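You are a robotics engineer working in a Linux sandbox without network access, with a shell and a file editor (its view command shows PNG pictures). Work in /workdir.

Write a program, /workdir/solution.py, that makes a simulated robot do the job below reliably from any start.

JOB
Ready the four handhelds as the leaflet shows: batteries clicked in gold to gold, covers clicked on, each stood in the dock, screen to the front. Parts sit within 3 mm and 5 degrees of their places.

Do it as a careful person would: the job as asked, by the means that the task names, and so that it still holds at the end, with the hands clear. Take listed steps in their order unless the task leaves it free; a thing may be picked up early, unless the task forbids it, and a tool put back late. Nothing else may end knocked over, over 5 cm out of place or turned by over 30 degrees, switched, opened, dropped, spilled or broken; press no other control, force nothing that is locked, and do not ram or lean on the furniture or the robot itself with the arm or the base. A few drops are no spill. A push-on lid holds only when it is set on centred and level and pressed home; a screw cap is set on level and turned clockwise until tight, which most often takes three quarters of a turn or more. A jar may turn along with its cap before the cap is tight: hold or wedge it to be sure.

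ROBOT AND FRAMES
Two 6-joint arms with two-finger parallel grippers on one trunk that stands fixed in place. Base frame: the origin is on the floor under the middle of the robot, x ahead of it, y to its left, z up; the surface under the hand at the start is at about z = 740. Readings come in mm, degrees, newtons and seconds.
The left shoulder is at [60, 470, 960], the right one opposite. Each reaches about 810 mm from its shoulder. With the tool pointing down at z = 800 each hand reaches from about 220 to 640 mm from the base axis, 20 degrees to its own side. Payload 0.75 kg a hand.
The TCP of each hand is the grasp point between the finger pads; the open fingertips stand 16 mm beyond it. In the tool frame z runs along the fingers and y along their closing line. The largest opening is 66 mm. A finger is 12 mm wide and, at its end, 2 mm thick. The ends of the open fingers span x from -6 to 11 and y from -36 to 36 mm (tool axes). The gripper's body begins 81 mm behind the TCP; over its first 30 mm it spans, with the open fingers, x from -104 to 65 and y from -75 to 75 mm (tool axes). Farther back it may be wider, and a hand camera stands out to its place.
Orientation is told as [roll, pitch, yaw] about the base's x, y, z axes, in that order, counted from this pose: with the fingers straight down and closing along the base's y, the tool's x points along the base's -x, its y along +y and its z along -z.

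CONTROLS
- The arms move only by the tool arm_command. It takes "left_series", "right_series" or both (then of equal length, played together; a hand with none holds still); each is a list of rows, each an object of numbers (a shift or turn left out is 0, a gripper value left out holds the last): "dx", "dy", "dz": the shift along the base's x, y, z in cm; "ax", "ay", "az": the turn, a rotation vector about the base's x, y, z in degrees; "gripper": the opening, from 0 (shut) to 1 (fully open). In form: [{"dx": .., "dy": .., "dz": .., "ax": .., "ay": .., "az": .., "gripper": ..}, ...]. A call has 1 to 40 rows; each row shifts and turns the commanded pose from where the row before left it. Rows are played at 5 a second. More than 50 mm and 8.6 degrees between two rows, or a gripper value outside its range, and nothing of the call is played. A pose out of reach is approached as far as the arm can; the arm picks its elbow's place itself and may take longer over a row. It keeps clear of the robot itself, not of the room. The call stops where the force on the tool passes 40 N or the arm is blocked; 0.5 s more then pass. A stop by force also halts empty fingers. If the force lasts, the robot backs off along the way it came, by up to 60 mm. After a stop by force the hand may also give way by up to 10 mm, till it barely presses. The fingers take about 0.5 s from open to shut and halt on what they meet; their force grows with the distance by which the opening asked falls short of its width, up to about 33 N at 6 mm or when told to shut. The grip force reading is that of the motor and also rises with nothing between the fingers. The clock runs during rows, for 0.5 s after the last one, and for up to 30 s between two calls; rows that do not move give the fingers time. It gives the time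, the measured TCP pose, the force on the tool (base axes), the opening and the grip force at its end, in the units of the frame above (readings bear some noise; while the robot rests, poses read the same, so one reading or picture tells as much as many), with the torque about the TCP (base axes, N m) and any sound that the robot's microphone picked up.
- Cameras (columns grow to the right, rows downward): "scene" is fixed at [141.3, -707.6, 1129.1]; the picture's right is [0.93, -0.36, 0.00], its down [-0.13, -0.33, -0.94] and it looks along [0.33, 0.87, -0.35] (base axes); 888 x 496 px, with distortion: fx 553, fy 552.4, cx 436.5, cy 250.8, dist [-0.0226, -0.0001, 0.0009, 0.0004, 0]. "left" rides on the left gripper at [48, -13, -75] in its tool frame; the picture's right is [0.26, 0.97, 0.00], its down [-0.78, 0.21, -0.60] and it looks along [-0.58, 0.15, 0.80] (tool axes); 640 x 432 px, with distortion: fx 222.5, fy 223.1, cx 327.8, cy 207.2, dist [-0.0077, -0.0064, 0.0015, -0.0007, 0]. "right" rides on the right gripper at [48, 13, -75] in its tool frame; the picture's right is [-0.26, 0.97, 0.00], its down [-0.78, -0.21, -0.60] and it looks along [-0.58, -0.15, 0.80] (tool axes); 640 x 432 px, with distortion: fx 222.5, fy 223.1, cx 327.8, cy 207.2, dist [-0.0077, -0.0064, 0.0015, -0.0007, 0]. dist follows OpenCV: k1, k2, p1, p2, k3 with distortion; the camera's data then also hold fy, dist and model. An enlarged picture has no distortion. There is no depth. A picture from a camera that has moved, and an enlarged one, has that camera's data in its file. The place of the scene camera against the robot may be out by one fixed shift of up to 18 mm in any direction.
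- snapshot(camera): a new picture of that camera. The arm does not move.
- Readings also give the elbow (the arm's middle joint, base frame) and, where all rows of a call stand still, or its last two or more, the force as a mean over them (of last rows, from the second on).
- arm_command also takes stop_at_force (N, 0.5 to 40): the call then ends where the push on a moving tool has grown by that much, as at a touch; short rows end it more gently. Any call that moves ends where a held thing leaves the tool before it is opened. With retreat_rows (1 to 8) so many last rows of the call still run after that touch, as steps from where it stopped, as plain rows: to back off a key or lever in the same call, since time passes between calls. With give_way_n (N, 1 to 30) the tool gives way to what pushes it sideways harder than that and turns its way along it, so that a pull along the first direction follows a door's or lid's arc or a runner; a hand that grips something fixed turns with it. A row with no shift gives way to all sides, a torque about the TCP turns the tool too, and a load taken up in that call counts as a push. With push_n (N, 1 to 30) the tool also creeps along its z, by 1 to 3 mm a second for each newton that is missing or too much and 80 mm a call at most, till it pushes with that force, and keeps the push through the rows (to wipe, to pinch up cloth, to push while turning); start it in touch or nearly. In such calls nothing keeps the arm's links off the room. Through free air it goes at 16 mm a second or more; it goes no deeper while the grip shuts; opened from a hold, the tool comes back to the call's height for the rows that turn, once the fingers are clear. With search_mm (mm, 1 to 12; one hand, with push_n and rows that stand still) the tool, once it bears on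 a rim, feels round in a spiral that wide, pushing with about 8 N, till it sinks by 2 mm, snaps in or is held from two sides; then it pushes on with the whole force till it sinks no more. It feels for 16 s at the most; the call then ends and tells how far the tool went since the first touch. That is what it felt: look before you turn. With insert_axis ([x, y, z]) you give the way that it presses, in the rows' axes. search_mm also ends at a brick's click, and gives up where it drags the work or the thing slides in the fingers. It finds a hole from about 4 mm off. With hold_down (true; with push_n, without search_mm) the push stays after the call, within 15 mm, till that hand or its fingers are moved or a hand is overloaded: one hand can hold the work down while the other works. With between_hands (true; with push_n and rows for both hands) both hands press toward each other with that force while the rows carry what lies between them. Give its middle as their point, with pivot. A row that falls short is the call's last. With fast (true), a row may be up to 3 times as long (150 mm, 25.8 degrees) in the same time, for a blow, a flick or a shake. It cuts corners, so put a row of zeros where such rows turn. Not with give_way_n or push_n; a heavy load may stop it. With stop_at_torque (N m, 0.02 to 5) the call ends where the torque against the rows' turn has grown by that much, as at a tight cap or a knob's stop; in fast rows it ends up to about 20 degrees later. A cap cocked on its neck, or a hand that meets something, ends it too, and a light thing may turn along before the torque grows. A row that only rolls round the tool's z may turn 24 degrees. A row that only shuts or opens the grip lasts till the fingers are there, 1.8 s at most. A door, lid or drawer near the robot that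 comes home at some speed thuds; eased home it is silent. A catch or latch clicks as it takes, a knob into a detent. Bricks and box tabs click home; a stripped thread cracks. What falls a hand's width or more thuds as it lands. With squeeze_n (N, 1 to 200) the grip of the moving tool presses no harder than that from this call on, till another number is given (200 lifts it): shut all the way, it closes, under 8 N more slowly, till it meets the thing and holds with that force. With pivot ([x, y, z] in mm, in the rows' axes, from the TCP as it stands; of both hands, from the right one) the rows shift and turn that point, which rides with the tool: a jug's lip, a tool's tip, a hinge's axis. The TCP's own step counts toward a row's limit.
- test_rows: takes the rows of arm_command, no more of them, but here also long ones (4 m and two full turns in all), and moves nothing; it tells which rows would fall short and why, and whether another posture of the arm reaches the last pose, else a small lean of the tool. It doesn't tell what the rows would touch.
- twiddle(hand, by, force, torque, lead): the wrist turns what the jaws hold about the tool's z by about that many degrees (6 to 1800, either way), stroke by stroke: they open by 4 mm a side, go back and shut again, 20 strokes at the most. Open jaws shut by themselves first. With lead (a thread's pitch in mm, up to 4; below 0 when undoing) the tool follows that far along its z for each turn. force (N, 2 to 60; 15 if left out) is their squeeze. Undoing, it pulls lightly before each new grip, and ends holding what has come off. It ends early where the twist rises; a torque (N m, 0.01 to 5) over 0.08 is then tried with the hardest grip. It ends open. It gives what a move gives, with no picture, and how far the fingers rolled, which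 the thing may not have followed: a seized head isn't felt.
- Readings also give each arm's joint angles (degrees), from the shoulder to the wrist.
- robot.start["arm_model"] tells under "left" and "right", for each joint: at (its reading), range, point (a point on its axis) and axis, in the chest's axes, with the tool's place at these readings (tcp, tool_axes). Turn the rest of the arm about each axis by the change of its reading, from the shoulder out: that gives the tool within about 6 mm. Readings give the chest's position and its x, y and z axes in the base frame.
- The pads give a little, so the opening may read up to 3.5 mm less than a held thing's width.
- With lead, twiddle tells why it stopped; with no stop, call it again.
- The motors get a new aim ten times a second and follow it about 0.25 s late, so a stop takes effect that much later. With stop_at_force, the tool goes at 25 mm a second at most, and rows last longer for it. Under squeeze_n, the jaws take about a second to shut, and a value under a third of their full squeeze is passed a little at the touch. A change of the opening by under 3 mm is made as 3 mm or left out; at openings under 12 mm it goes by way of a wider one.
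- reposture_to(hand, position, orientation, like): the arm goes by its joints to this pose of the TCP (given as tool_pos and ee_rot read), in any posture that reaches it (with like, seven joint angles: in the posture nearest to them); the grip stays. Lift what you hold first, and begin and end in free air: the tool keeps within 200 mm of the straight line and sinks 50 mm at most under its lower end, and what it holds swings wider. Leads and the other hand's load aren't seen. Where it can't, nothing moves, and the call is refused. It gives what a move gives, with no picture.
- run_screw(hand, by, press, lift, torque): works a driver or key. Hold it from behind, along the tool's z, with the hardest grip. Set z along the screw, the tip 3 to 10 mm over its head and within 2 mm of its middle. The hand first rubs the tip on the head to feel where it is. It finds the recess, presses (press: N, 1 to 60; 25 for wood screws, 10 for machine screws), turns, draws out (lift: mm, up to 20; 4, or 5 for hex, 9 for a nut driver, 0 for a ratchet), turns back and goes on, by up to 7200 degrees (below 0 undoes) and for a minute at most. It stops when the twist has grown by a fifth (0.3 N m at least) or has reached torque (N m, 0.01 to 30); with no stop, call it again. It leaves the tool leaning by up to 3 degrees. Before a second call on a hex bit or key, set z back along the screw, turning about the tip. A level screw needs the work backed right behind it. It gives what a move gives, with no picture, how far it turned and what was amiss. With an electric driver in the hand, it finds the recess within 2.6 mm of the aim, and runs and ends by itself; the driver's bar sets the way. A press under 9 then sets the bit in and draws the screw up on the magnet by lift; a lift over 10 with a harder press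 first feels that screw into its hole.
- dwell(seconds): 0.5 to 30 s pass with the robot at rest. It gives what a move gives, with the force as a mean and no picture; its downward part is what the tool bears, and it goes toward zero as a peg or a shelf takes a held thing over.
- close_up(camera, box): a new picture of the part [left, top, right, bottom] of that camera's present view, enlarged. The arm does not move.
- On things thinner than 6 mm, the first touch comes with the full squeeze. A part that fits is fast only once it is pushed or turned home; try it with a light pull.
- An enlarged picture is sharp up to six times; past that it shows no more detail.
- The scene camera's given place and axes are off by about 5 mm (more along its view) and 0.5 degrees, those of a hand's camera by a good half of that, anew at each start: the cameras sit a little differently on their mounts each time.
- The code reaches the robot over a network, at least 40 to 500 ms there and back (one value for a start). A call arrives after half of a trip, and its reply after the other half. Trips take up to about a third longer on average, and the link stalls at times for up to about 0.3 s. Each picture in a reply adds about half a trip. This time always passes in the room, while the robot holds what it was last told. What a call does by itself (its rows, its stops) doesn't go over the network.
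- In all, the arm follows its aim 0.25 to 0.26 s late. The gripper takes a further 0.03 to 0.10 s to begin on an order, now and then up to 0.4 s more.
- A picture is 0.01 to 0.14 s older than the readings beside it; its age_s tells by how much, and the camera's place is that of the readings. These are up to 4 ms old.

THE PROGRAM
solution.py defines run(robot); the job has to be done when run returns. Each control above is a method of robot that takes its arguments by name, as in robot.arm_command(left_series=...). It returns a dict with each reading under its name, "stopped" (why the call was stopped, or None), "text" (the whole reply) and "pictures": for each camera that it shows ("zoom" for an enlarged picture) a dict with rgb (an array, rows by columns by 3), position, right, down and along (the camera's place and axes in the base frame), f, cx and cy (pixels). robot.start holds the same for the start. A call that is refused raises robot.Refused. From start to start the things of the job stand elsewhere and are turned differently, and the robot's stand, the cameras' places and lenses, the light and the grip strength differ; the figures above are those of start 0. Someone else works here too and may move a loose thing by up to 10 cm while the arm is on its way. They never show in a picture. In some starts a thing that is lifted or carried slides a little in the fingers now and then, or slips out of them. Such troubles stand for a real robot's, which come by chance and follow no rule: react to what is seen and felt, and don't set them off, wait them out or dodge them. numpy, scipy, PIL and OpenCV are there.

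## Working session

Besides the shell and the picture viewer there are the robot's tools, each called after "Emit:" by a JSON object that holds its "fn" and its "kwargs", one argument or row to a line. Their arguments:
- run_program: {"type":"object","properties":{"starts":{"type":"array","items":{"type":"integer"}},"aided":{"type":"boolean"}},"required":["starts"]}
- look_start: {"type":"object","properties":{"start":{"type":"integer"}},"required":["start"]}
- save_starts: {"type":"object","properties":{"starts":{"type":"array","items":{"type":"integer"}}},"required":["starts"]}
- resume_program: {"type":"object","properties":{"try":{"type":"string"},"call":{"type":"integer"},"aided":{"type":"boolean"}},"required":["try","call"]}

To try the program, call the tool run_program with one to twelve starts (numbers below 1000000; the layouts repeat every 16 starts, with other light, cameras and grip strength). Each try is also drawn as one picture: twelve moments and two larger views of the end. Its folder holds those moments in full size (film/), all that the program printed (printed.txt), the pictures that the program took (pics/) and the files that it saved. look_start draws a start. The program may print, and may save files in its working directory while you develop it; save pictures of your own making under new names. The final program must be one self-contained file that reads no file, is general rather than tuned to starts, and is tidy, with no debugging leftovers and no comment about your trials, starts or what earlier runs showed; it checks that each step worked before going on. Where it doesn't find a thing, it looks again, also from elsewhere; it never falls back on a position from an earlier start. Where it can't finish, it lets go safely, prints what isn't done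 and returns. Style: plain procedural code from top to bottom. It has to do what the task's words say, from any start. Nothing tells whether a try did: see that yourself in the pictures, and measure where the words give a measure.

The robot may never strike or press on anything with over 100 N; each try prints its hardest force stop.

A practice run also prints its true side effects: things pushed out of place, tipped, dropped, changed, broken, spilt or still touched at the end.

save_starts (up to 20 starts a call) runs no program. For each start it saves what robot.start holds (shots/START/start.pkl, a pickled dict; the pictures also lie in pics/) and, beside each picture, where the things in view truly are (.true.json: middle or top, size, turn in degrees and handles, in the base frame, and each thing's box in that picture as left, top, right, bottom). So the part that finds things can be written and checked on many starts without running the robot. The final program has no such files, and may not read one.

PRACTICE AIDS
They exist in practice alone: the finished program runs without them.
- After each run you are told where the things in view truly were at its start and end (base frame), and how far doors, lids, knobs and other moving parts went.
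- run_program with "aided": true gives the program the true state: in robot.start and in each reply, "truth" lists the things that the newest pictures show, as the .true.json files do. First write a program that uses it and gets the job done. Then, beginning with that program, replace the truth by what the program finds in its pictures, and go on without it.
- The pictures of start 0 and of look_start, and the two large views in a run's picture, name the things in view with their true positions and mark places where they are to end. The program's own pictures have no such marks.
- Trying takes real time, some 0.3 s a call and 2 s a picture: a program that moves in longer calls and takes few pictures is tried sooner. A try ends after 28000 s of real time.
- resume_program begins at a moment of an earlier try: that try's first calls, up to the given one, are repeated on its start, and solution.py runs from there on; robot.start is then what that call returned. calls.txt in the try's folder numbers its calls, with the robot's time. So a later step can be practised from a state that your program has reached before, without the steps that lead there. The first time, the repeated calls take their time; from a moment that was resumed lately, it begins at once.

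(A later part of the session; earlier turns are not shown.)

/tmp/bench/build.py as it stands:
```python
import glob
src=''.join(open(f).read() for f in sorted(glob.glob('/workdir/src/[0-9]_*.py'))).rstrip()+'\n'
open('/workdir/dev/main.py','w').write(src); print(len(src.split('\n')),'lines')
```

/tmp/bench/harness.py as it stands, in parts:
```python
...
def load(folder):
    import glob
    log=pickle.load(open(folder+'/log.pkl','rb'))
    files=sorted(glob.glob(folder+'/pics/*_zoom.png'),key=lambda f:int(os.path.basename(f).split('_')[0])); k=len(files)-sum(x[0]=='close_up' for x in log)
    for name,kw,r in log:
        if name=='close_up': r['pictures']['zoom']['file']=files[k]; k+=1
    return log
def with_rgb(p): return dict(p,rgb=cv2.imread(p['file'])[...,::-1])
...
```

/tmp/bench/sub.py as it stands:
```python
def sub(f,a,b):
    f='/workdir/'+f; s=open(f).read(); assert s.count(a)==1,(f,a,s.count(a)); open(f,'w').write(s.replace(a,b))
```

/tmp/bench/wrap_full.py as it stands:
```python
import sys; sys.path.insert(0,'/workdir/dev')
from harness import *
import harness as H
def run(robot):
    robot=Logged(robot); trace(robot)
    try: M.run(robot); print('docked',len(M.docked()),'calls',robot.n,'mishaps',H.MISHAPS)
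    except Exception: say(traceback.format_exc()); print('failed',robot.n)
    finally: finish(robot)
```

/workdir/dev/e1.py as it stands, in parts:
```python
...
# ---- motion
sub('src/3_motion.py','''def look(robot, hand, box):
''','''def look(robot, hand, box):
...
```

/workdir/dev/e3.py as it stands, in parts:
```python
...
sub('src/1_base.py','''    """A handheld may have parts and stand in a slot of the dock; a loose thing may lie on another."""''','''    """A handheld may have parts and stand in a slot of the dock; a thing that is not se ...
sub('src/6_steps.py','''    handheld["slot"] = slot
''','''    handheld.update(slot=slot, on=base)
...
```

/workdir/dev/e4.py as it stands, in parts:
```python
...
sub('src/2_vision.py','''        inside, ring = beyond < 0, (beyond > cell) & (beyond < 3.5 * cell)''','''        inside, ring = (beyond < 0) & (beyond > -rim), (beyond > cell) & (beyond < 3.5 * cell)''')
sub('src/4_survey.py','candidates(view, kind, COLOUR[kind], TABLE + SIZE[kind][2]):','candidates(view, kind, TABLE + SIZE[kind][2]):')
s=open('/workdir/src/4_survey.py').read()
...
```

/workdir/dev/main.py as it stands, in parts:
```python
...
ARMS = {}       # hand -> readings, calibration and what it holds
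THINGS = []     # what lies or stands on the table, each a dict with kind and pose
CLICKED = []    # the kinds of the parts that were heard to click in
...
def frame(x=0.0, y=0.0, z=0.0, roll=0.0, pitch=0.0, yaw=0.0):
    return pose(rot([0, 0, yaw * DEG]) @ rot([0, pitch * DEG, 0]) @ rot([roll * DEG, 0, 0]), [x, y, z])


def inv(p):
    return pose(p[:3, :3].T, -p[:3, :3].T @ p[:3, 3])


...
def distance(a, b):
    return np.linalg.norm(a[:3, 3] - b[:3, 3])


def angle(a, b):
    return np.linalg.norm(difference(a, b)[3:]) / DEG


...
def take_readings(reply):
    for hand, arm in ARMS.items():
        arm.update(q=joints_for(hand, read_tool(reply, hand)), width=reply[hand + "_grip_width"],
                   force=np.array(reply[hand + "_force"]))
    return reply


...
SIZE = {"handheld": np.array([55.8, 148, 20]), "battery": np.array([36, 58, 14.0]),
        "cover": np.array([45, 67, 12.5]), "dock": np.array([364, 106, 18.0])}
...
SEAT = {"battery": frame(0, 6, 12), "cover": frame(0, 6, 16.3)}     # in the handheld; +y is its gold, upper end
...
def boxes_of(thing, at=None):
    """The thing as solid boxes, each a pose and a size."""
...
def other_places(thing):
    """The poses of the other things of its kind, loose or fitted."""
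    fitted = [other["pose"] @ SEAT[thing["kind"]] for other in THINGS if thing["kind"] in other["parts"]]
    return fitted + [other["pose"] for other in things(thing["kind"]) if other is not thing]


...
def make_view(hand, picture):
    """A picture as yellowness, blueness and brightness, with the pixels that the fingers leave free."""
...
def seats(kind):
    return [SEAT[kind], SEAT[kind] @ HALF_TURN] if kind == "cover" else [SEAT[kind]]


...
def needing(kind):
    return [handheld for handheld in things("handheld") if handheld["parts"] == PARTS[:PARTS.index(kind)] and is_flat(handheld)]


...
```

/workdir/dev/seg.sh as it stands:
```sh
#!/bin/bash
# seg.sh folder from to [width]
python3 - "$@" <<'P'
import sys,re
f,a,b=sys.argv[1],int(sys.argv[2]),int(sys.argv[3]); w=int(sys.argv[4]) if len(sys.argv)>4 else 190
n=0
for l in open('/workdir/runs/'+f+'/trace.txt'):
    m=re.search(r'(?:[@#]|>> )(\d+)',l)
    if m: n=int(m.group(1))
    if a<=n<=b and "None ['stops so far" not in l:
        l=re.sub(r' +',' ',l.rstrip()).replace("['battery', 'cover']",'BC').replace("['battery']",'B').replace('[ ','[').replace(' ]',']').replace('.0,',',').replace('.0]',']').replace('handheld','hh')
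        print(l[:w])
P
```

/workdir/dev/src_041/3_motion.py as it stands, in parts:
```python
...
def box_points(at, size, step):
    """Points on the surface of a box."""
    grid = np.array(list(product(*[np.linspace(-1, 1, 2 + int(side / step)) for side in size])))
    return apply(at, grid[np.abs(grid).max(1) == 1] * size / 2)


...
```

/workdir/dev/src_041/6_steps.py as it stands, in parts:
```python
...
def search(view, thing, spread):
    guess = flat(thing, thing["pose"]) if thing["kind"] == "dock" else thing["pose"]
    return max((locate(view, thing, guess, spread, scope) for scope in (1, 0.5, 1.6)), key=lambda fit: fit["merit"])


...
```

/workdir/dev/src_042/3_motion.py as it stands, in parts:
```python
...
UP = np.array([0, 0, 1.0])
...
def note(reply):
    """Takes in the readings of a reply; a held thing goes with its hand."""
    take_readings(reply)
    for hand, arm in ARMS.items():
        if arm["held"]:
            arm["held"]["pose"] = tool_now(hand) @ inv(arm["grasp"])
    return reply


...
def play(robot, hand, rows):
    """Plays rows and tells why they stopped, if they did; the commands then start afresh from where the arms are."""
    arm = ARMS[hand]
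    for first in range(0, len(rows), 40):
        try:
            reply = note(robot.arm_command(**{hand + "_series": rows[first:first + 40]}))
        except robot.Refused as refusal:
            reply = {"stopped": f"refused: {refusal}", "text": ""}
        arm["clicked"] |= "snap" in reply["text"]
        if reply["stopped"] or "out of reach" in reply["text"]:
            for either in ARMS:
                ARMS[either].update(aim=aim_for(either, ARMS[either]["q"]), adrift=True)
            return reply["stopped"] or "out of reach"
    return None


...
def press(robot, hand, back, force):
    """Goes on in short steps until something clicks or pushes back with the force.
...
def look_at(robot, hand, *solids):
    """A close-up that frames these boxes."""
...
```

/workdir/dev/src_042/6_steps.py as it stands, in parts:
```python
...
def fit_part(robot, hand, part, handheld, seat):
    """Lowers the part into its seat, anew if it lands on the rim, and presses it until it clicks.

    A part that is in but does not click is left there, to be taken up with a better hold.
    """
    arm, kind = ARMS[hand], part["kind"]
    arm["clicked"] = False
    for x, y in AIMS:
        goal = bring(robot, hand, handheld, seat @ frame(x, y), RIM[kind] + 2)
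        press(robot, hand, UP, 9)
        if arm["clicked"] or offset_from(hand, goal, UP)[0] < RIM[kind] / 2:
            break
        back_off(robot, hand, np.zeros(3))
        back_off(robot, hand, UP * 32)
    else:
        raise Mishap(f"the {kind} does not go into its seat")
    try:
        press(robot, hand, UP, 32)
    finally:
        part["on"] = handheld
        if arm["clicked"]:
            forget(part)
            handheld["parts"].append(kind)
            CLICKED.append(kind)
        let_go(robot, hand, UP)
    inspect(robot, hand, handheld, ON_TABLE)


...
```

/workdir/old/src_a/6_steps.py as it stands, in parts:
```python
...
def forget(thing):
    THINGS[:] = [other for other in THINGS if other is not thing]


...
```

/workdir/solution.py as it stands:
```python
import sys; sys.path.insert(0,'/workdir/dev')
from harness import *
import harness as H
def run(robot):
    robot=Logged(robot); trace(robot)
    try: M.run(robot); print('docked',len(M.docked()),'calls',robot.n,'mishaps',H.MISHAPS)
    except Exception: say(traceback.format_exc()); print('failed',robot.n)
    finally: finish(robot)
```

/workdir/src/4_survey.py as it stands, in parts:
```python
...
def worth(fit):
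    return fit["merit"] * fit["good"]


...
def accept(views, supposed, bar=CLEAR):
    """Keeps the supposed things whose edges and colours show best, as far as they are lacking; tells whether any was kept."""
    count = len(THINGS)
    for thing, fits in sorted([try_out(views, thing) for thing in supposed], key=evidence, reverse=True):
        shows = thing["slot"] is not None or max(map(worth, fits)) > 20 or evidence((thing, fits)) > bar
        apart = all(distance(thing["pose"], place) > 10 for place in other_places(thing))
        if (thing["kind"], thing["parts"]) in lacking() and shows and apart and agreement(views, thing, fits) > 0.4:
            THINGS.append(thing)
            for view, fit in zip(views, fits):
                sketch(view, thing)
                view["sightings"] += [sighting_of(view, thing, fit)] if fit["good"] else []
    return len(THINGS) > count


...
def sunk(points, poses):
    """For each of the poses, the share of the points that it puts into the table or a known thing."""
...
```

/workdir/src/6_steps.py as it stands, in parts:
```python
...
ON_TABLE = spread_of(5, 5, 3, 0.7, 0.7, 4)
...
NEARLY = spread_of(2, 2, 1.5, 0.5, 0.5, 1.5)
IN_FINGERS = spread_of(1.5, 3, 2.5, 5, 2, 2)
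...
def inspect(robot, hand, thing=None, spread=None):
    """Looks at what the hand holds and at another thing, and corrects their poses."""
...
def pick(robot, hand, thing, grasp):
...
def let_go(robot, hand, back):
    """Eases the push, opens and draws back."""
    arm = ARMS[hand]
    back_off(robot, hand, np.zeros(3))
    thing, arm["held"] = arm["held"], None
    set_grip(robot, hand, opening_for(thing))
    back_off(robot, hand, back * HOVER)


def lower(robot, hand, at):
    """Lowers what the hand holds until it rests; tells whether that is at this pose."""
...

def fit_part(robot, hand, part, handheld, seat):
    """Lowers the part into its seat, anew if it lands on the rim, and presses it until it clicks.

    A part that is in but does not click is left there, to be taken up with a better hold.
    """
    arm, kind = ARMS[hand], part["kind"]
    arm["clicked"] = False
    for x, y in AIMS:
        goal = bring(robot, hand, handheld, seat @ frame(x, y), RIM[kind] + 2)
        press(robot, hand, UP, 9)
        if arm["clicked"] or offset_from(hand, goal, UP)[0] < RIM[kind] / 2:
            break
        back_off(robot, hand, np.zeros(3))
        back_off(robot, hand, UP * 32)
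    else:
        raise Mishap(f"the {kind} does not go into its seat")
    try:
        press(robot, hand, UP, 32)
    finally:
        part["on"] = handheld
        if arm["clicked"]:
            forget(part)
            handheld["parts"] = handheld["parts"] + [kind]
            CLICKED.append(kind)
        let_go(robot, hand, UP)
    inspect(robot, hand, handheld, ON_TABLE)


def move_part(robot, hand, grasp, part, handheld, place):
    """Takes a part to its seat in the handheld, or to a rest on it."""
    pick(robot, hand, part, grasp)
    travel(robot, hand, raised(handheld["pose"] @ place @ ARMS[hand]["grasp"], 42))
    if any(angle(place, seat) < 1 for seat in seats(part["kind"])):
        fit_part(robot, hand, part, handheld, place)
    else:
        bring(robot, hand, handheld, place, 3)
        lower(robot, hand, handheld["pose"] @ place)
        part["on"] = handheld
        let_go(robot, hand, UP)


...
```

View /workdir/runs/048_start316/film.png

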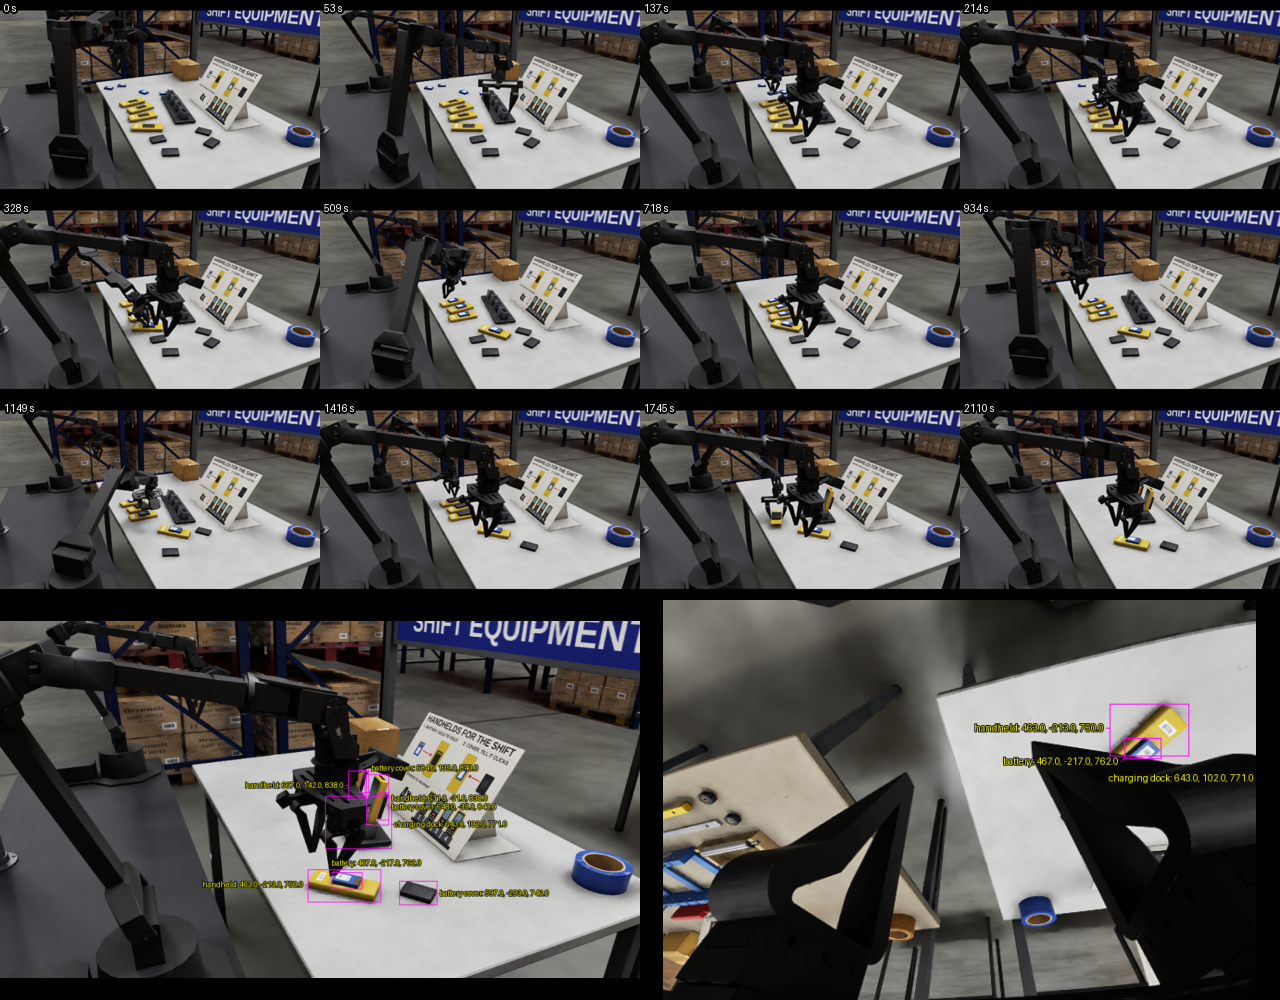

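```bash
cd /workdir; dev/seg.sh 048_start316 221 280 200; python3 - <<'P'
import sys; sys.path.insert(0,'dev')
from harness import *
L=load('runs/048_start316')
for n in range(232,254):
    name,kw,r=L[n]
    if 'left_tool_pos' in r: print(n,name,len(kw.get('left_series',[])),np.array(r['left_tool_pos']),np.array(r['left_force']),r['left_grip_width'],'snap' in r['text'],r['stopped'])
P
echo; dev/seg.sh 048_start316 1330 1488 170 | grep -v "approach\|stands\| press\|pick @" | head -70
```

```text
fit_part @221 t=306 left battery[422.7 -56.2 816.1] hh[420.4 -52.3 750.] [0. 6. 12.] [0. 0. 0.]
 see #223 battery [] 93/0.89 moved [-0. 0.3 -0.1] [0.2 0.6 0.1] at [422.8 -55.5 813.2] [0.6 -0.1 -115.1]
 see #223 hh [] 64/0.88 moved [-2.1 -1.5 0.5] [0.3 -0.2 0.1] at [419.9 -49.7 750.5] [0.3 -0.2 -114.7]
 approach @230 17.0 True [-1.4 1.3 -0.2 0.4 0.2 -0.2] F [-2.3 4. 2.1]
 see #232 battery [] 81/0.79 moved [0.2 -1.7 0.9] [-0.7 -0.7 -0.5] at [421.9 -50.3 779.5] [-0.8 -0.7 -115.4]
 see #232 hh [] 51/0.96 moved [0.1 -0.5 0.1] [0.2 -0.1 -0.] at [419.4 -49.7 750.6] [0.5 -0.3 -114.7]
 approach @234 7.0 True [-0.8 1.7 -0. 0.2 0.3 0.3] F [-4.4 8.6 1.9]
 press @240 9 [0.9 -1.6 1.5] F [0. -0.6 9.4] False
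 press @248 32 [1.6 -1.2 1.7] F [0.4 2.4 34.4] False
 >> 249 None ['heard: snap']
 see #253 hh [] 72/0.94 moved [-10.2 -2.5 -0.7] [-0. -0.1 -1.1] at [421.4 -39.4 749.8] [0.5 -0.4 -115.8]
move_part @253 t=338 right [0. -4.9 16.1] [180. -10. 90.] battery[424.5 -53.6 763.2] hh[421.4 -39.4 749.8] [0. 6. 12.] [0. 0. 0.]
pick @253 t=338 right battery[424.5 -53.6 763.2] [0. -4.9 16.1] [180. -10. 90.]
 see #258 battery [] 93/1.00 moved [-8.1 -2.1 0.4] [-0.4 -0.3 -0.5] at [426.1 -45.4 763.6] [0.6 -0.3 -115.8]
 approach @264 22 True [-0.3 -2.6 0.4 -0.5 0.2 -0.4] F [-4.8 -8.9 1.7]
 see #266 battery [] 111/1.00 moved [0.1 -0.1 -0.2] [0. -0. -0.] at [426. -45.5 763.4] [0.7 -0.3 -115.8]
 approach @272 0 True [0.5 -1. -0. -0.2 -0.1 -0.3] F [-1.6 -3.4 1.7]
 see #276 battery [] 107/0.99 moved [0.8 -0.1 -0.1] [-0.1 -0. -0.1] at [421.9 -50.9 786.8] [0.3 -2. -116.2]
fit_part @277 t=370 right battery[423.9 -44.9 797.8] hh[421.4 -39.4 749.8] [0. 6. 12.] [0. 0. 0.]
 see #279 battery [] 100/0.93 moved [-0. -0. -0.1] [-0.1 0.1 0.] at [424. -44.7 798.2] [-0.1 -1.3 -115.8]
 see #279 hh [] 43/0.46 43/0.46 moved [-7.6 -4. 2.2] [0. -0.2 -0.4] at [421.4 -39.4 749.8] [0.5 -0.4 -115.8]
Looking the table over again: the hh is not where it was.
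withdraw @279 t=371
set_down @280 t=373 right
233 arm_command 1 [429.4 -27.1 783.6] [0.  2.2 2.4] 34.9 False None
234 arm_command 1 [427.1 -27.2 778.1] [-4.4  8.6  1.9] 34.9 False None
235 arm_command 1 [426.7 -26.9 775.5] [-4.5 10.3  3.2] 34.9 False None
236 arm_command 1 [427.4 -28.  774.5] [-4.6  8.   3.1] 34.9 False None
237 arm_command 1 [427.3 -28.1 772.6] [-3.3  5.5  3.8] 34.9 False None
238 arm_command 1 [428.2 -29.5 772.7] [-5.3  9.4  5.7] 34.9 False None
239 arm_command 1 [429.2 -30.5 772.5] [-0.1 -0.1  6.7] 34.9 False None
240 arm_command 1 [429.2 -30.3 772.5] [ 0.  -0.6  9.4] 34.9 False None
241 arm_command 1 [429.2 -30.4 772.4] [-2.6  4.1 12.3] 34.9 False None
242 arm_command 1 [429.4 -30.3 772.4] [-1.5  4.4 17.1] 34.9 False None
243 arm_command 1 [429.5 -30.3 772.4] [-3.3  6.9 19. ] 34.9 False None
244 arm_command 1 [429.6 -30.2 772.4] [-2.7  4.7 22.4] 34.9 False None
245 arm_command 1 [429.7 -30.1 772.5] [-1.8  3.3 24.3] 34.9 False None
246 arm_command 1 [429.8 -30.1 772.7] [-5.  10.4 27.9] 34.9 False None
247 arm_command 1 [429.9 -30.  772.7] [-5.8  9.2 30.9] 34.9 False None
248 arm_command 1 [430.  -29.9 772.7] [ 0.4  2.4 34.4] 34.9 False None
249 arm_command 6 [428.  -30.2 771.6] [ 4.2 -7.5 -1.7] 34.9 True None
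250 arm_command 2 [427.3 -30.5 772.2] [ 5.1 -8.8 -2.6] 56.0 False None
251 arm_command 3 [424.3 -28.4 806.5] [ 2.  -4.7 -3.5] 56.0 False None
252 dwell 0 [424.6 -28.7 808.4] [ 2.7 -5.1 -4.2] 56.0 False None

 see #1332 dock [] 130/0.76 moved [0.2 -0. -0.2] [0.2 -0.1 -0.1] at [655.3 98.1 748.9] [1.6 0. -102.3]
 see #1332 hh BC 254/0.94 moved [0. 0.3 2.3] [0.5 0.1 -0.] at [679.3 138. 838.1] [104. -0.1 78.]
withdraw @1332 t=1871
survey @1333 t=1879
found in 6s []
 dock [] None False [656.8 95.8 749.] [0. 0. -102.2]
 hh [] None False [520.1 -142.3 750.] [0. 0. -135.4]
 hh BC 3 True [639.7 -38.3 837.8] [104.4 -0.3 78.4]
 hh BC 0 True [699. 224.3 837.9] [103.7 -0.2 77.9]
 hh BC 1 True [679.3 138. 838.1] [104. -0.1 78.]
 cover [] None False [603.6 -301.2 746.2] [0. 0. 36.1]
 battery [] None True [524.5 -146.8 762.2] [1. 2.3 -135.2]
move_part @1378 t=1944 right [0. -3. 16.] [180. 0. 90.] battery[524.5 -146.8 762.2] hh[520.1 -142.3 750.] [0. 6. 12.] [0. 0. 0.]
 see #1382 battery [] 111/1.00 moved [2. -0.4 2.] [-0.2 -2.5 -0.4] at [522.8 -147.9 764.1] [0.8 -0.2 -135.6]
 see #1391 battery [] 111/1.00 moved [-0.1 -0.1 -0.2] [-0.2 -0.1 0.] at [522.8 -147.8 763.9] [0.7 -0.3 -135.6]
 see #1400 battery [] 102/0.94 moved [-1.5 -0.6 -0.3] [-0.3 0.2 0.] at [519.4 -148.8 784.9] [0.1 -1.8 -135.6]
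fit_part @1401 t=1975 right battery[520.8 -146.3 792.9] hh[520.1 -142.3 750.] [0. 6. 12.] [0. 0. 0.]
 see #1403 battery [] 100/0.93 moved [-0.1 -0. -0.1] [-0.1 0.3 -0.] at [521.2 -146. 793.3] [-0.3 -1.3 -135.]
 see #1403 hh [] 44/0.44 41/0.42 moved [6.5 -4.9 5.1] [-0.4 -1.1 0.4] at [520.1 -142.3 750.] [0. 0. -135.4]
Looking the table over again: the hh is not where it was.
withdraw @1403 t=1976
set_down @1404 t=1978 right
survey @1441 t=2019
found in 14s []
 dock [] None False [657.3 96. 749.] [0. 0. -102.3]
 hh BC 3 True [639.7 -38.3 837.8] [104.4 -0.3 78.4]
 hh BC 0 True [699. 224.3 837.9] [103.7 -0.2 77.9]
 hh BC 1 True [679.3 138. 838.1] [104. -0.1 78.]
 battery [] None False [484.4 -225.5 747.] [0. 0. -135.5]
 cover [] None False [603.6 -301.1 746.2] [0. 0. 36.1]
 hh [] None False [469.7 -217.9 750.] [0. 0. -135.3]
withdraw @1487 t=2089
Not done: 1 of the hhs have no battery clicked in.
Not done: 1 of the hhs have no cover clicked in.
Not done: 1 of the hhs do not stand in the dock.
```

```bash
cd /workdir; cp -r src dev/src_048; python3 - <<'P'
import sys; sys.path.insert(0,'dev')
from sub import sub
sub('src/3_motion.py','''    """Takes in the readings of a reply; a held thing goes with its hand."""
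    take_readings(reply)
    for hand, arm in ARMS.items():
''','''    """Takes in the readings and sounds of a reply; a held thing goes with its hand."""
    take_readings(reply)
    for hand, arm in ARMS.items():
        arm["clicked"] |= "snap" in reply["text"]
''')
sub('src/3_motion.py','''    arm = ARMS[hand]
    for first in range(0, len(rows), 40):''','''    for first in range(0, len(rows), 40):''')
sub('src/3_motion.py','''        arm["clicked"] |= "snap" in reply["text"]
        if reply["stopped"]''','''        if reply["stopped"]''')
sub('src/6_steps.py','''    try:
        press(robot, hand, UP, 32)
    finally:
        part["on"] = handheld
        if arm["clicked"]:
            forget(part)
            handheld["parts"].append(kind)
            CLICKED.append(kind)
        let_go(robot, hand, UP)
    inspect(robot, hand, handheld, ON_TABLE)
'''.replace('handheld["parts"].append(kind)','handheld["parts"] = handheld["parts"] + [kind]'),'''    try:
        press(robot, hand, UP, 32)
    finally:
        leave_in_seat(robot, hand, part, handheld)
    inspect(robot, hand, handheld, ON_TABLE)


def hangs_on(robot, hand, part, handheld):
    """Whether the handheld has come up with the part that was lifted from it."""
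    lifted = dict(handheld, pose=part["pose"] @ inv(part["origin"]) @ handheld["pose"])
    view = look_at(robot, hand, boxes_of(lifted)[0])
    return worth(search(view, lifted, IN_FINGERS)) > search(view, handheld, NEARLY)["merit"]
''')
sub('src/6_steps.py','''def fit_part(robot, hand, part, handheld, seat):''','''def leave_in_seat(robot, hand, part, handheld):
    """Lets the part go; if it has clicked by then, it counts as one with the handheld."""
    part["on"] = handheld
    try:
        let_go(robot, hand, UP)
    finally:
        if ARMS[hand]["clicked"]:
            forget(part)
            handheld["parts"] = handheld["parts"] + [part["kind"]]
            CLICKED.append(part["kind"])


def fit_part(robot, hand, part, handheld, seat):''')
sub('src/6_steps.py','''    """Takes a part to its seat in the handheld, or to a rest on it."""
    pick(robot, hand, part, grasp)
''','''    """Takes a part to its seat in the handheld, or to a rest on it. One that lifts its handheld has clicked in unheard."""
    under = [other for other in needing(part["kind"]) if distance(part["pose"], other["pose"] @ SEAT[part["kind"]]) < 6]
    pick(robot, hand, part, grasp)
    if under and hangs_on(robot, hand, part, under[0]):
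        lower(robot, hand, part["origin"])
        ARMS[hand]["clicked"] = True
        leave_in_seat(robot, hand, part, under[0])
        return
''')
sub('src/4_survey.py','''        apart = all(distance(thing["pose"], place) > 10 for place in other_places(thing))
''','''        apart = (all(distance(thing["pose"], place) > 10 for place in other_places(thing))
                 and sunk(box_points(frame(), SIZE[thing["kind"]] - 2, 10), thing["pose"][None])[0] < 0.6)
''')
P
python3 dev/build.py; cat dev/res.sh dev/wrap_res.py; cat dev/b1.py
```

```text
1839 lines
#!/bin/bash
sed "s/FFF/$1/; s/NNN/$2/; s/SSS/${3:-True}/" /workdir/dev/wrap_res.py > /workdir/solution.py
import sys; sys.path.insert(0,'/workdir/dev')
from harness import *
import harness as H
FOLDER,N,SKIP='runs/FFF',NNN,SSS
def run(robot):
    robot=Logged(robot); trace(robot); restore(robot,FOLDER,N)
    M.start_arms=lambda s:None
    def once(name):
        f=getattr(M,name)
        def g(*a): setattr(M,name,f)
        setattr(M,name,g)
    if SKIP: once('withdraw'); once('survey')
    try: M.run(robot); print('docked',len(M.docked()),'calls',robot.n,'mishaps',H.MISHAPS)
    except Exception: say(traceback.format_exc()); print('failed',robot.n)
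    finally: finish(robot)
"""benchmark of later surveys against the truth: b1.py folder[:n,n,...]"""
from harness import *
import glob,re
NAME={'handheld':'handheld','battery':'battery','cover':'battery cover','dock':'charging dock'}
LOGS={}
def views_and_truth(folder,n):
    if folder not in LOGS: LOGS.clear(); LOGS[folder]=load(folder)
    log=LOGS[folder]; A,T=pickle.load(open(folder+'/state%d.pkl'%n,'rb')); M.ARMS.clear(); M.ARMS.update(A); M.THINGS[:]=T
    M.CLICKED[:]=[p for t in T for p in t['parts']]
    ground(folder[len('/workdir/'):]); out=[]; last=None; truth={}
    for i,(name,kw,r) in enumerate(log):
        if 'left_tool_pos' in r: last=r
        if i>n and name=='close_up':
            if kw['box']!=M.SURVEY_BOX or len(out)==28 or out and i-out[-1]['call']>9:
                if out: break
                continue
            M.take_readings(last); p=with_rgb(r['pictures']['zoom']); v=M.make_view(kw['camera'],p); v['rgb']=p['rgb']; v['call']=i; out.append(v)
            for x in r.get('truth') or []: truth[(x['name'],tuple(np.round(np.array(x['centre'])/3)))]=x
    return out,list(truth.values())
def compare(truth,verbose=False):
    bad=[]
    for t in M.THINGS:
        c=[x for x in truth if x['name']==NAME[t['kind']]]
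        if not c: continue
        x=min(c,key=lambda x:np.linalg.norm(np.array(x['centre'])-t['pose'][:3,3])); d=t['pose'][:3,3]-x['centre']
        tilt=np.degrees(np.arccos(np.clip(t['pose'][2,2],-1,1))); yaw=np.degrees(np.arctan2(-t['pose'][0,1],t['pose'][1,1]))
        if t['kind']=='dock': d[2]=0
        wrong=np.linalg.norm(d[:2])>13 or abs(d[2])>4 or abs(tilt-x['tilt'])>8
        if wrong or verbose or not M.is_flat(t) and t['slot'] is None or tilt>150: bad.append('    %s %s%s on=%s %s d%s tilt %.0f/%s true %s yaw %.0f/%s'%('WRONG' if wrong else 'ok',t['kind'],len(t['parts']),t['on'] and t['on']['kind'],show(t['pose']),d,tilt,x['tilt'],x['centre'],yaw,x['yaw']))
    return bad
def expected(): return [t for t in M.THINGS if M.is_flat(t) or t['slot'] is not None]
if __name__=='__main__':
  for a in sys.argv[1:]:
    f,*ns=a.split(':'); folder='/workdir/runs/'+f
    ns=[int(x) for x in ns[0].split(',')] if ns else [int(re.search(r'@(\d+)',l).group(1)) for l in open(folder+'/trace.txt') if l.startswith('survey')][1:14]
    for n in ns:
        V,truth=views_and_truth(folder,n); E=expected()
        if os.environ.get('BLIND'): E=[t for t in E if t['kind']=='dock' or t['slot'] is not None]
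        t0=time.process_time(); M.find_things(V[:14],E,[150,150]); print(f,n,len(V),'%.0fs'%(time.process_time()-t0),M.lacking(),flush=True)
        if M.lacking() and len(V)>14: M.find_things(V,E,[150,150,35]); print('   second',M.lacking())
        for l in compare(truth): print(l,flush=True)
```

```bash
cd /workdir; cat > dev/h1.py <<'P'
from harness import *
for f in sys.argv[1:]:
    folder='/workdir/runs/'+f; log=load(folder); F=pickle.load(open(folder+'/fits.pkl','rb'))
    zooms=[x for x in log if x[0]=='close_up']
    for fit in F:
        A,T,thing=fit['snap']; hand=fit['view']['hand']; part=A[hand]['held']
        if thing['kind']!='handheld' or not part or part['kind'] not in M.PARTS or part['kind'] in thing['parts']: continue
        d=M.distance(part['pose'],thing['pose']@M.SEAT[part['kind']])
        if not 20<d<60 or min(M.angle(part['pose'],thing['pose']@s) for s in M.seats(part['kind']))>20: continue
        M.ARMS.clear(); M.ARMS.update(A); M.THINGS[:]=T
        v=M.make_view(hand,with_rgb(zooms[fit['view']['n']][2]['pictures']['zoom']))
        seat=min(M.seats(part['kind']),key=lambda s:M.angle(part['pose'],thing['pose']@s))
        lifted=dict(thing,pose=part['pose']@M.inv(seat))
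        a=M.search(v,lifted,M.IN_FINGERS); b=M.search(v,thing,M.NEARLY)
        print(f,fit['view']['call'],part['kind'],'%.0f'%d,'lifted %d/%.2f %s'%(a['count'],a['share'],a['good']),'lying %d/%.2f'%(b['count'],b['share']),'HANGS' if M.worth(a)>b['merit'] else '')
P
cd dev; python3 h1.py 048_start316 048_start304
```

```text
048_start316 74 battery 48 lifted 25/0.29 False lying 79/0.96 
048_start316 123 battery 35 lifted 26/0.37 False lying 73/0.99 
048_start316 173 battery 49 lifted 22/0.29 False lying 74/1.00 
048_start316 223 battery 51 lifted 0/0.00 False lying 67/0.88 
048_start316 279 battery 37 lifted 102/1.00 True lying 25/0.27 HANGS
048_start316 393 battery 36 lifted 100/1.00 True lying 39/0.41 HANGS
048_start316 568 battery 40 lifted 99/0.97 True lying 39/0.41 HANGS
048_start316 733 cover 36 lifted 38/0.40 False lying 74/1.00 
048_start316 753 cover 31 lifted 11/0.13 False lying 52/1.00 
048_start316 761 cover 20 lifted 57/0.66 True lying 92/0.97 
048_start316 852 cover 37 lifted 30/0.33 False lying 64/0.85 
048_start316 950 cover 47 lifted 23/0.23 False lying 46/1.00 
048_start316 959 cover 21 lifted 59/0.76 True lying 83/0.86 
048_start316 1403 battery 31 lifted 82/1.00 True lying 40/0.36 HANGS
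048_start304 73 battery 46 lifted 25/0.31 False lying 74/0.97 
048_start304 120 battery 43 lifted 12/0.18 False lying 72/0.99 
048_start304 170 battery 53 lifted 28/0.34 False lying 71/0.91 
048_start304 221 battery 50 lifted 24/0.29 False lying 90/1.00 
048_start304 345 cover 35 lifted 25/0.35 False lying 71/1.00 
048_start304 352 cover 22 lifted 30/0.43 False lying 67/1.00 
048_start304 441 cover 39 lifted 28/0.25 False lying 63/1.00 
048_start304 538 cover 39 lifted 38/0.42 False lying 72/1.00 
048_start304 713 cover 38 lifted 37/0.39 False lying 74/1.00 
```

```bash
cd /workdir; dev/res.sh 048_start316 253 True; tail -3 solution.py
```

```text
    try: M.run(robot); print('docked',len(M.docked()),'calls',robot.n,'mishaps',H.MISHAPS)
    except Exception: say(traceback.format_exc()); print('failed',robot.n)
    finally: finish(robot)
```

Emit:
{"fn": "resume_program", "kwargs": {
  "try": "048_start316",
  "call": 253
}}

```text
start 316: the program ran to its end; ended at 1657 s after 993 calls; force stops 0; side effects: none; picture: runs/049_start316/film.png
truly, at the start (base frame, mm): charging dock middle [643.0, 102.0, 771.0], turned -102.0 degrees; handheld middle [432.0, 270.0, 750.0], turned -80.0 degrees; handheld middle [450.0, 170.0, 750.0], turned -80.0 degrees; handheld middle [428.0, 69.0, 750.0], turned -90.0 degrees; handheld middle [411.0, -49.0, 750.0], turned -114.0 degrees; battery middle [460.0, 608.0, 747.0], turned 71.0 degrees; battery cover middle [419.0, -161.0, 746.0], turned -94.0 degrees; battery middle [360.0, 589.0, 747.0], turned 50.0 degrees; battery cover middle [428.0, -270.0, 746.0], turned -110.0 degrees; battery middle [675.0, 344.0, 747.0], turned -107.0 degrees; battery cover middle [643.0, -180.0, 746.0],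 turned 38.0 degrees; battery middle [558.0, 417.0, 747.0], turned 23.0 degrees; battery cover middle [622.0, -276.0, 746.0], turned -66.0 degrees
truly, at the end (base frame, mm): charging dock middle [643.0, 102.0, 771.0], turned -102.0 degrees; handheld middle [649.0, 56.0, 838.0], turned 78.0 degrees; handheld middle [631.0, -31.0, 838.0], turned 78.0 degrees; handheld middle [667.0, 142.0, 838.0], turned 78.0 degrees; handheld middle [685.0, 228.0, 838.0], turned 78.0 degrees; battery middle [680.0, 140.0, 841.0], turned 78.0 degrees; battery cover middle [648.0, -35.0, 840.0], turned -102.0 degrees; battery middle [662.0, 54.0, 841.0], turned 78.0 degrees; battery cover middle [666.0, 53.0, 840.0], turned -102.0 degrees; battery middle [698.0, 225.0, 841.0], turned 78.0 degrees; battery cover middle [702.0, 225.0, 840.0], turned -102.0 degrees
docked 4 calls 1246 mishaps ['281:the handheld is not where it was.']
```

```bash
cd /workdir; dev/seg.sh 049_start316 253 420 170 | head -70; for s in 304 312 317 305 306; do echo == $s; grep -n -A22 "^Looking" runs/048_start$s/trace.txt | grep -v "stands\|approach" | sed 's/  */ /g' | cut -c1-130 | grep "Looking\|found\|True\|180\.\|-179\|179\.\|turn_over\|drag" ; done
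```

```text
move_part @253 t=338 right [0. -4.9 16.1] [180. -10. 90.] battery[424.5 -53.6 763.2] hh[421.4 -39.4 749.8] [0. 6. 12.] [0. 0. 0.]
pick @253 t=338 right battery[424.5 -53.6 763.2] [0. -4.9 16.1] [180. -10. 90.]
 see #258 battery [] 93/1.00 moved [-7.9 -2.1 0.4] [-0.3 -0.3 -0.5] at [426. -45.5 763.6] [0.8 -0.3 -115.9]
 approach @266 22 True [0.4 -0.8 -1.4 -0.1 -0. -0.1] F [-0.7 -0.8 2.8]
 see #268 battery [] 111/1.00 moved [-0.1 -0.1 -0.1] [0. -0.1 0.1] at [426. -45.4 763.4] [0.8 -0.4 -115.8]
 approach @274 0 True [0.8 -1.1 0.3 -0.1 -0.2 -0.1] F [0.8 1. 2.4]
 see #278 battery [] 103/0.95 moved [0.4 -0. -0.1] [0.1 0.2 -0.1] at [423.9 -48.1 787.5] [0.7 -1.2 -116.1]
fit_part @279 t=371 right battery[425.8 -44.3 798.9] hh[421.4 -39.4 749.8] [0. 6. 12.] [0. 0. 0.]
 see #281 battery [] 101/0.94 moved [-0. -0. -0.1] [-0. 0.2 -0.] at [425.8 -44.1 799.6] [0.5 -0.8 -116.1]
 see #281 hh [] 51/0.39 51/0.39 moved [-8.9 9.2 4.8] [-0.3 -0.3 -0.3] at [421.4 -39.4 749.8] [0.5 -0.4 -115.8]
Looking the table over again: the hh is not where it was.
withdraw @281 t=373
set_down @282 t=374 right
 approach @289 2 False [3.9 3.2 13.7 0.2 -0.9 0.] F [-5.6 -5. 15.9]
 approach @295 2 False [4.9 2.5 20.5 0.3 -1.1 0.1] F [-8.1 -5.9 14.]
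 approach @304 2 False [2.8 2.3 13.3 0.5 -0.9 0.] F [-3.7 -3.2 14.9]
 approach @312 2 False [3.3 2. 13. 0.4 -0.9 -0.] F [-3. -2.2 15.6]
 approach @323 2 False [3.1 1.7 10.1 0.3 -0.8 -0.] F [-0.3 -1.4 16.3]
survey @326 t=423
found in 20s []
 dock [] None False [656.9 96.1 749.] [0. 0. -102.3]
 hh B None False [439.4 63.6 750.] [0. 0. -91.3]
 hh B None False [461.3 166.8 750.] [0. 0. -80.6]
 hh B None False [447.6 268.5 750.] [0. 0. -81.1]
 cover [] None False [428.7 -164.1 746.2] [0. 0. 85.7]
 cover [] None False [434.2 -275.7 746.2] [0. 0. 69.6]
 cover [] None False [632.2 -284.3 746.2] [0. 0. 113.3]
 cover [] None False [651.5 -187.2 746.2] [0. 0. 37.1]
 hh [] None False [520.5 -140.4 750.] [0. 0. -145.9]
 battery [] None True [524.7 -147. 762.1] [0.8 2.1 -145.6]
move_part @372 t=494 right [0. 3. 16.] [-180. 0. -90.] battery[524.7 -147. 762.1] hh[520.5 -140.4 750.] [0. 6. 12.] [0. 0. 0.]
pick @372 t=494 right battery[524.7 -147. 762.1] [0. 3. 16.] [-180. 0. -90.]
 see #376 battery [] 106/0.95 moved [2.2 -0.8 2.2] [-1.3 -1. -0.3] at [522.3 -147.6 764.1] [-0.5 1.1 -145.9]
 approach @382 22 True [-1.2 -0.6 0.7 -0.3 0.4 -0.] F [-6.7 -4.8 2.]
 see #384 battery [] 106/0.95 moved [-0.1 0.1 -0.1] [0. -0. 0.] at [522.4 -147.6 764.] [-0.5 1.1 -145.9]
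 approach @390 0 True [0.3 -0.3 0.9 0. -0.4 0.1] F [0. 0.4 1.9]
 see #394 battery [] 97/0.90 moved [0.3 0. -0.8] [0.4 -0.4 -0.1] at [517.7 -151. 785.6] [-0.2 -1.1 -146.]
 approach @403 2 True [0.3 1.3 0.2 0.1 -0.1 0.4] F [-6.9 -5.4 0.3]
 press @407 6 [3. 3.5 -0.5] F [-2.8 -0.9 7.8] False
move_part @410 t=559 right [0. -1. 13.8] [180. 10. 90.] cover[632.2 -284.3 746.2] hh[520.5 -140.4 750.] [0. 6. 16.3] [0. 0. 0.]
pick @410 t=559 right cover[632.2 -284.3 746.2] [0. -1. 13.8] [180. 10. 90.]
 see #414 cover [] 156/1.00 moved [1.6 3.4 1.3] [-0.1 0.2 0.3] at [628.5 -284.2 747.5] [-0.1 0.2 113.6]
== 304
96:Looking the table over again: the right hand was stopped: stopped in row 26 (right hand): the held thing left the tool; the com
99-found in 14s []
109-move_part @319 t=427 right [ 0. -1. 13.8] [180. 10. 90.] cover[440.9 -82.7 746.2] handheld[352.3 -28.4 750. ] [ 0. 6. 16.3] [ 
110-pick @319 t=427 right cover[440.9 -82.7 746.2] [ 0. -1. 13.8] [180. 10. 90.]
116-fit_part @343 t=469 right cover[355.3 -32.4 800.2] handheld[352.3 -28.4 750. ] [ 0. 6. 16.3] [ 0. 0. 180.]
201:Looking the table over again: the right hand was stopped: stopped in row 22 (right hand): the held thing left the tool; the co
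216-found in 12s []
223-move_part @639 t=825 right [ 0. 4.9 12.6] [-180. -10. -90.] cover[502.4 -88.6 746.2] handheld[351.7 -29.3 750. ] [ 0. 6. 28.8]
== 312
273:Looking the table over again: the right hand was stopped: stopped in row 4 (right hand): the held thing left the tool; the com
284-found in 13s []
287- handheld ['battery', 'cover'] 3 True [ 482.5 -141.8 836.9] [104.9 -0. 85.8] 
288- handheld ['battery', 'cover'] 0 True [504.4 125.9 836.5] [105. -0.6 85.4] 
290-move_handheld @841 t=1081 right [ 0. -0.6 12.6] [180. 12. 90.] [ 0. 45. -11.] [-0. 0. 90.] handheld[ 260.8 -149.2 750. ] 
291-pick @841 t=1081 right handheld[ 260.8 -149.2 750. ] [ 0. -0.6 12.6] [180. 12. 90.]
== 317
269:Looking the table over again: the right hand was stopped: stopped in row 16 (right hand): the held thing left the tool; the co
288-found in 10s []
== 305
24:Looking the table over again: the left hand was stopped: stopped in row 30 (left hand): the held thing left the tool; the comma
27-found in 7s []
41-move_part @123 t=196 left [ 0. -3. 16.] [180. 0. 90.] battery[414.3 134.6 747. ] handheld[271.8 -24.8 750. ] [ 0. 6. 12.] [0. 0
42-pick @123 t=196 left battery[414.3 134.6 747. ] [ 0. -3. 16.] [180. 0. 90.]
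== 306
192:Looking the table over again: the cover is not where it was.
207-found in 12s []
214-move_part @595 t=656 right [ 0. 3. 12.5] [-180. 0. -90.] cover[ 368.5 -178.4 746.2] handheld[312.3 10.4 750. ] [ 0. 6. 28.8] [
```

```bash
cd /workdir; python3 - <<'P'
import sys; sys.path.insert(0,'dev')
from sub import sub
sub('src/6_steps.py','''    under = [other for other in needing(part["kind"]) if distance(part["pose"], other["pose"] @ SEAT[part["kind"]]) < 6]
    pick(robot, hand, part, grasp)
''','''    pick(robot, hand, part, grasp)
    under = [other for other in needing(part["kind"]) if distance(part["origin"], other["pose"] @ SEAT[part["kind"]]) < 7]
''')
P
python3 dev/build.py; cp dev/wrap_full.py solution.py
```

```text
1839 lines
```

Emit:
{"fn": "run_program", "kwargs": {
  "starts": [308,309,310,311,313,315,318,319,332,333,320,328]
}}

```text
start 308: the simulator could not run this start; take another

start 309: the simulator could not run this start; take another

start 310: the simulator could not run this start; take another

start 311: the simulator could not run this start; take another

start 313: the simulator could not run this start; take another

start 315: the simulator could not run this start; take another

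start 318: the simulator could not run this start; take another

start 319: the simulator could not run this start; take another

start 332: the simulator could not run this start; take another

start 333: the simulator could not run this start; take another

start 320: the simulator could not run this start; take another

start 328: the simulator could not run this start; take another
```

```bash
cd /workdir; df -h /workdir /tmp; du -sh runs; ls runs | tail -15; free -m; python3 -c "import ast;ast.parse(open('solution.py').read());import sys;sys.path.insert(0,'dev');import main;print('ok')"; ps aux --sort=-%cpu | head -5
```

```text
Filesystem      Size  Used Avail Use% Mounted on
/dev/vda        252G   11G   72G  13% /
/dev/vda        252G   11G   72G  13% /
5.7G	runs
048_start316
048_start317
049_start316
050_start308
050_start309
050_start310
050_start311
050_start313
050_start315
050_start318
050_start319
050_start320
050_start328
050_start332
050_start333
               total        used        free      shared  buff/cache   available
Mem:            3984         352        3657          13         197        3632
Swap:              0           0           0
ok
USER       PID %CPU %MEM    VSZ   RSS TTY      STAT START   TIME COMMAND
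root         1  0.4  0.3  67364 14780 ?        S<Ll Jan01   7:51 /process_api --firecracker-init --addr 0.0.0.0:2024 --max-ws-buffer-size 32768 --block-local-connections --log-vsock-port 5002 --control-vsock-port 5001 --listen-vsock-port 2024 --tcp-readiness-only --auth-required
root     14524  0.4  0.0      0     0 ?        I    04:11   0:00 [kdamond.0]
root     13628  0.0  0.0      0     0 ?        I    03:58   0:00 [kworker/1:1-cgroup_free]
```

```bash
cd /workdir; ls -la runs/050_start308 runs/050_start333; cat runs/050_start308/printed.txt 2>/dev/null | head; tail -3 runs/050_start308/trace.txt 2>/dev/null
```

```text
runs/050_start308:
total 32
drwxr-xr-x   4 agent agent 4096 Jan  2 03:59 .
drwxr-xr-x 118 agent agent 4096 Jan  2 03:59 ..
drwxr-xr-x   2 agent agent 4096 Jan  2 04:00 .link
-rw-r--r--   1 agent agent    5 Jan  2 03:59 ground.pkl
drwxr-xr-x   2 agent agent 4096 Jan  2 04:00 pics
-rw-r--r--   1 agent agent    0 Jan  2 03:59 printed.txt
-rw-r--r--   1 agent agent  335 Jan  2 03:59 solution.py
-rw-r--r--   1 agent agent 1604 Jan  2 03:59 state0.pkl
-rw-r--r--   1 agent agent   14 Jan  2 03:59 trace.txt

runs/050_start333:
total 32
drwxr-xr-x   4 agent agent 4096 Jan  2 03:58 .
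drwxr-xr-x 118 agent agent 4096 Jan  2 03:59 ..
drwxr-xr-x   2 agent agent 4096 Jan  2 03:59 .link
-rw-r--r--   1 agent agent    5 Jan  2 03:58 ground.pkl
drwxr-xr-x   2 agent agent 4096 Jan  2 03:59 pics
-rw-r--r--   1 agent agent    0 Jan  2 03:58 printed.txt
-rw-r--r--   1 agent agent  335 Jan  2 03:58 solution.py
-rw-r--r--   1 agent agent 1604 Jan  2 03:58 state0.pkl
-rw-r--r--   1 agent agent   14 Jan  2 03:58 trace.txt
survey @0 t=0
```

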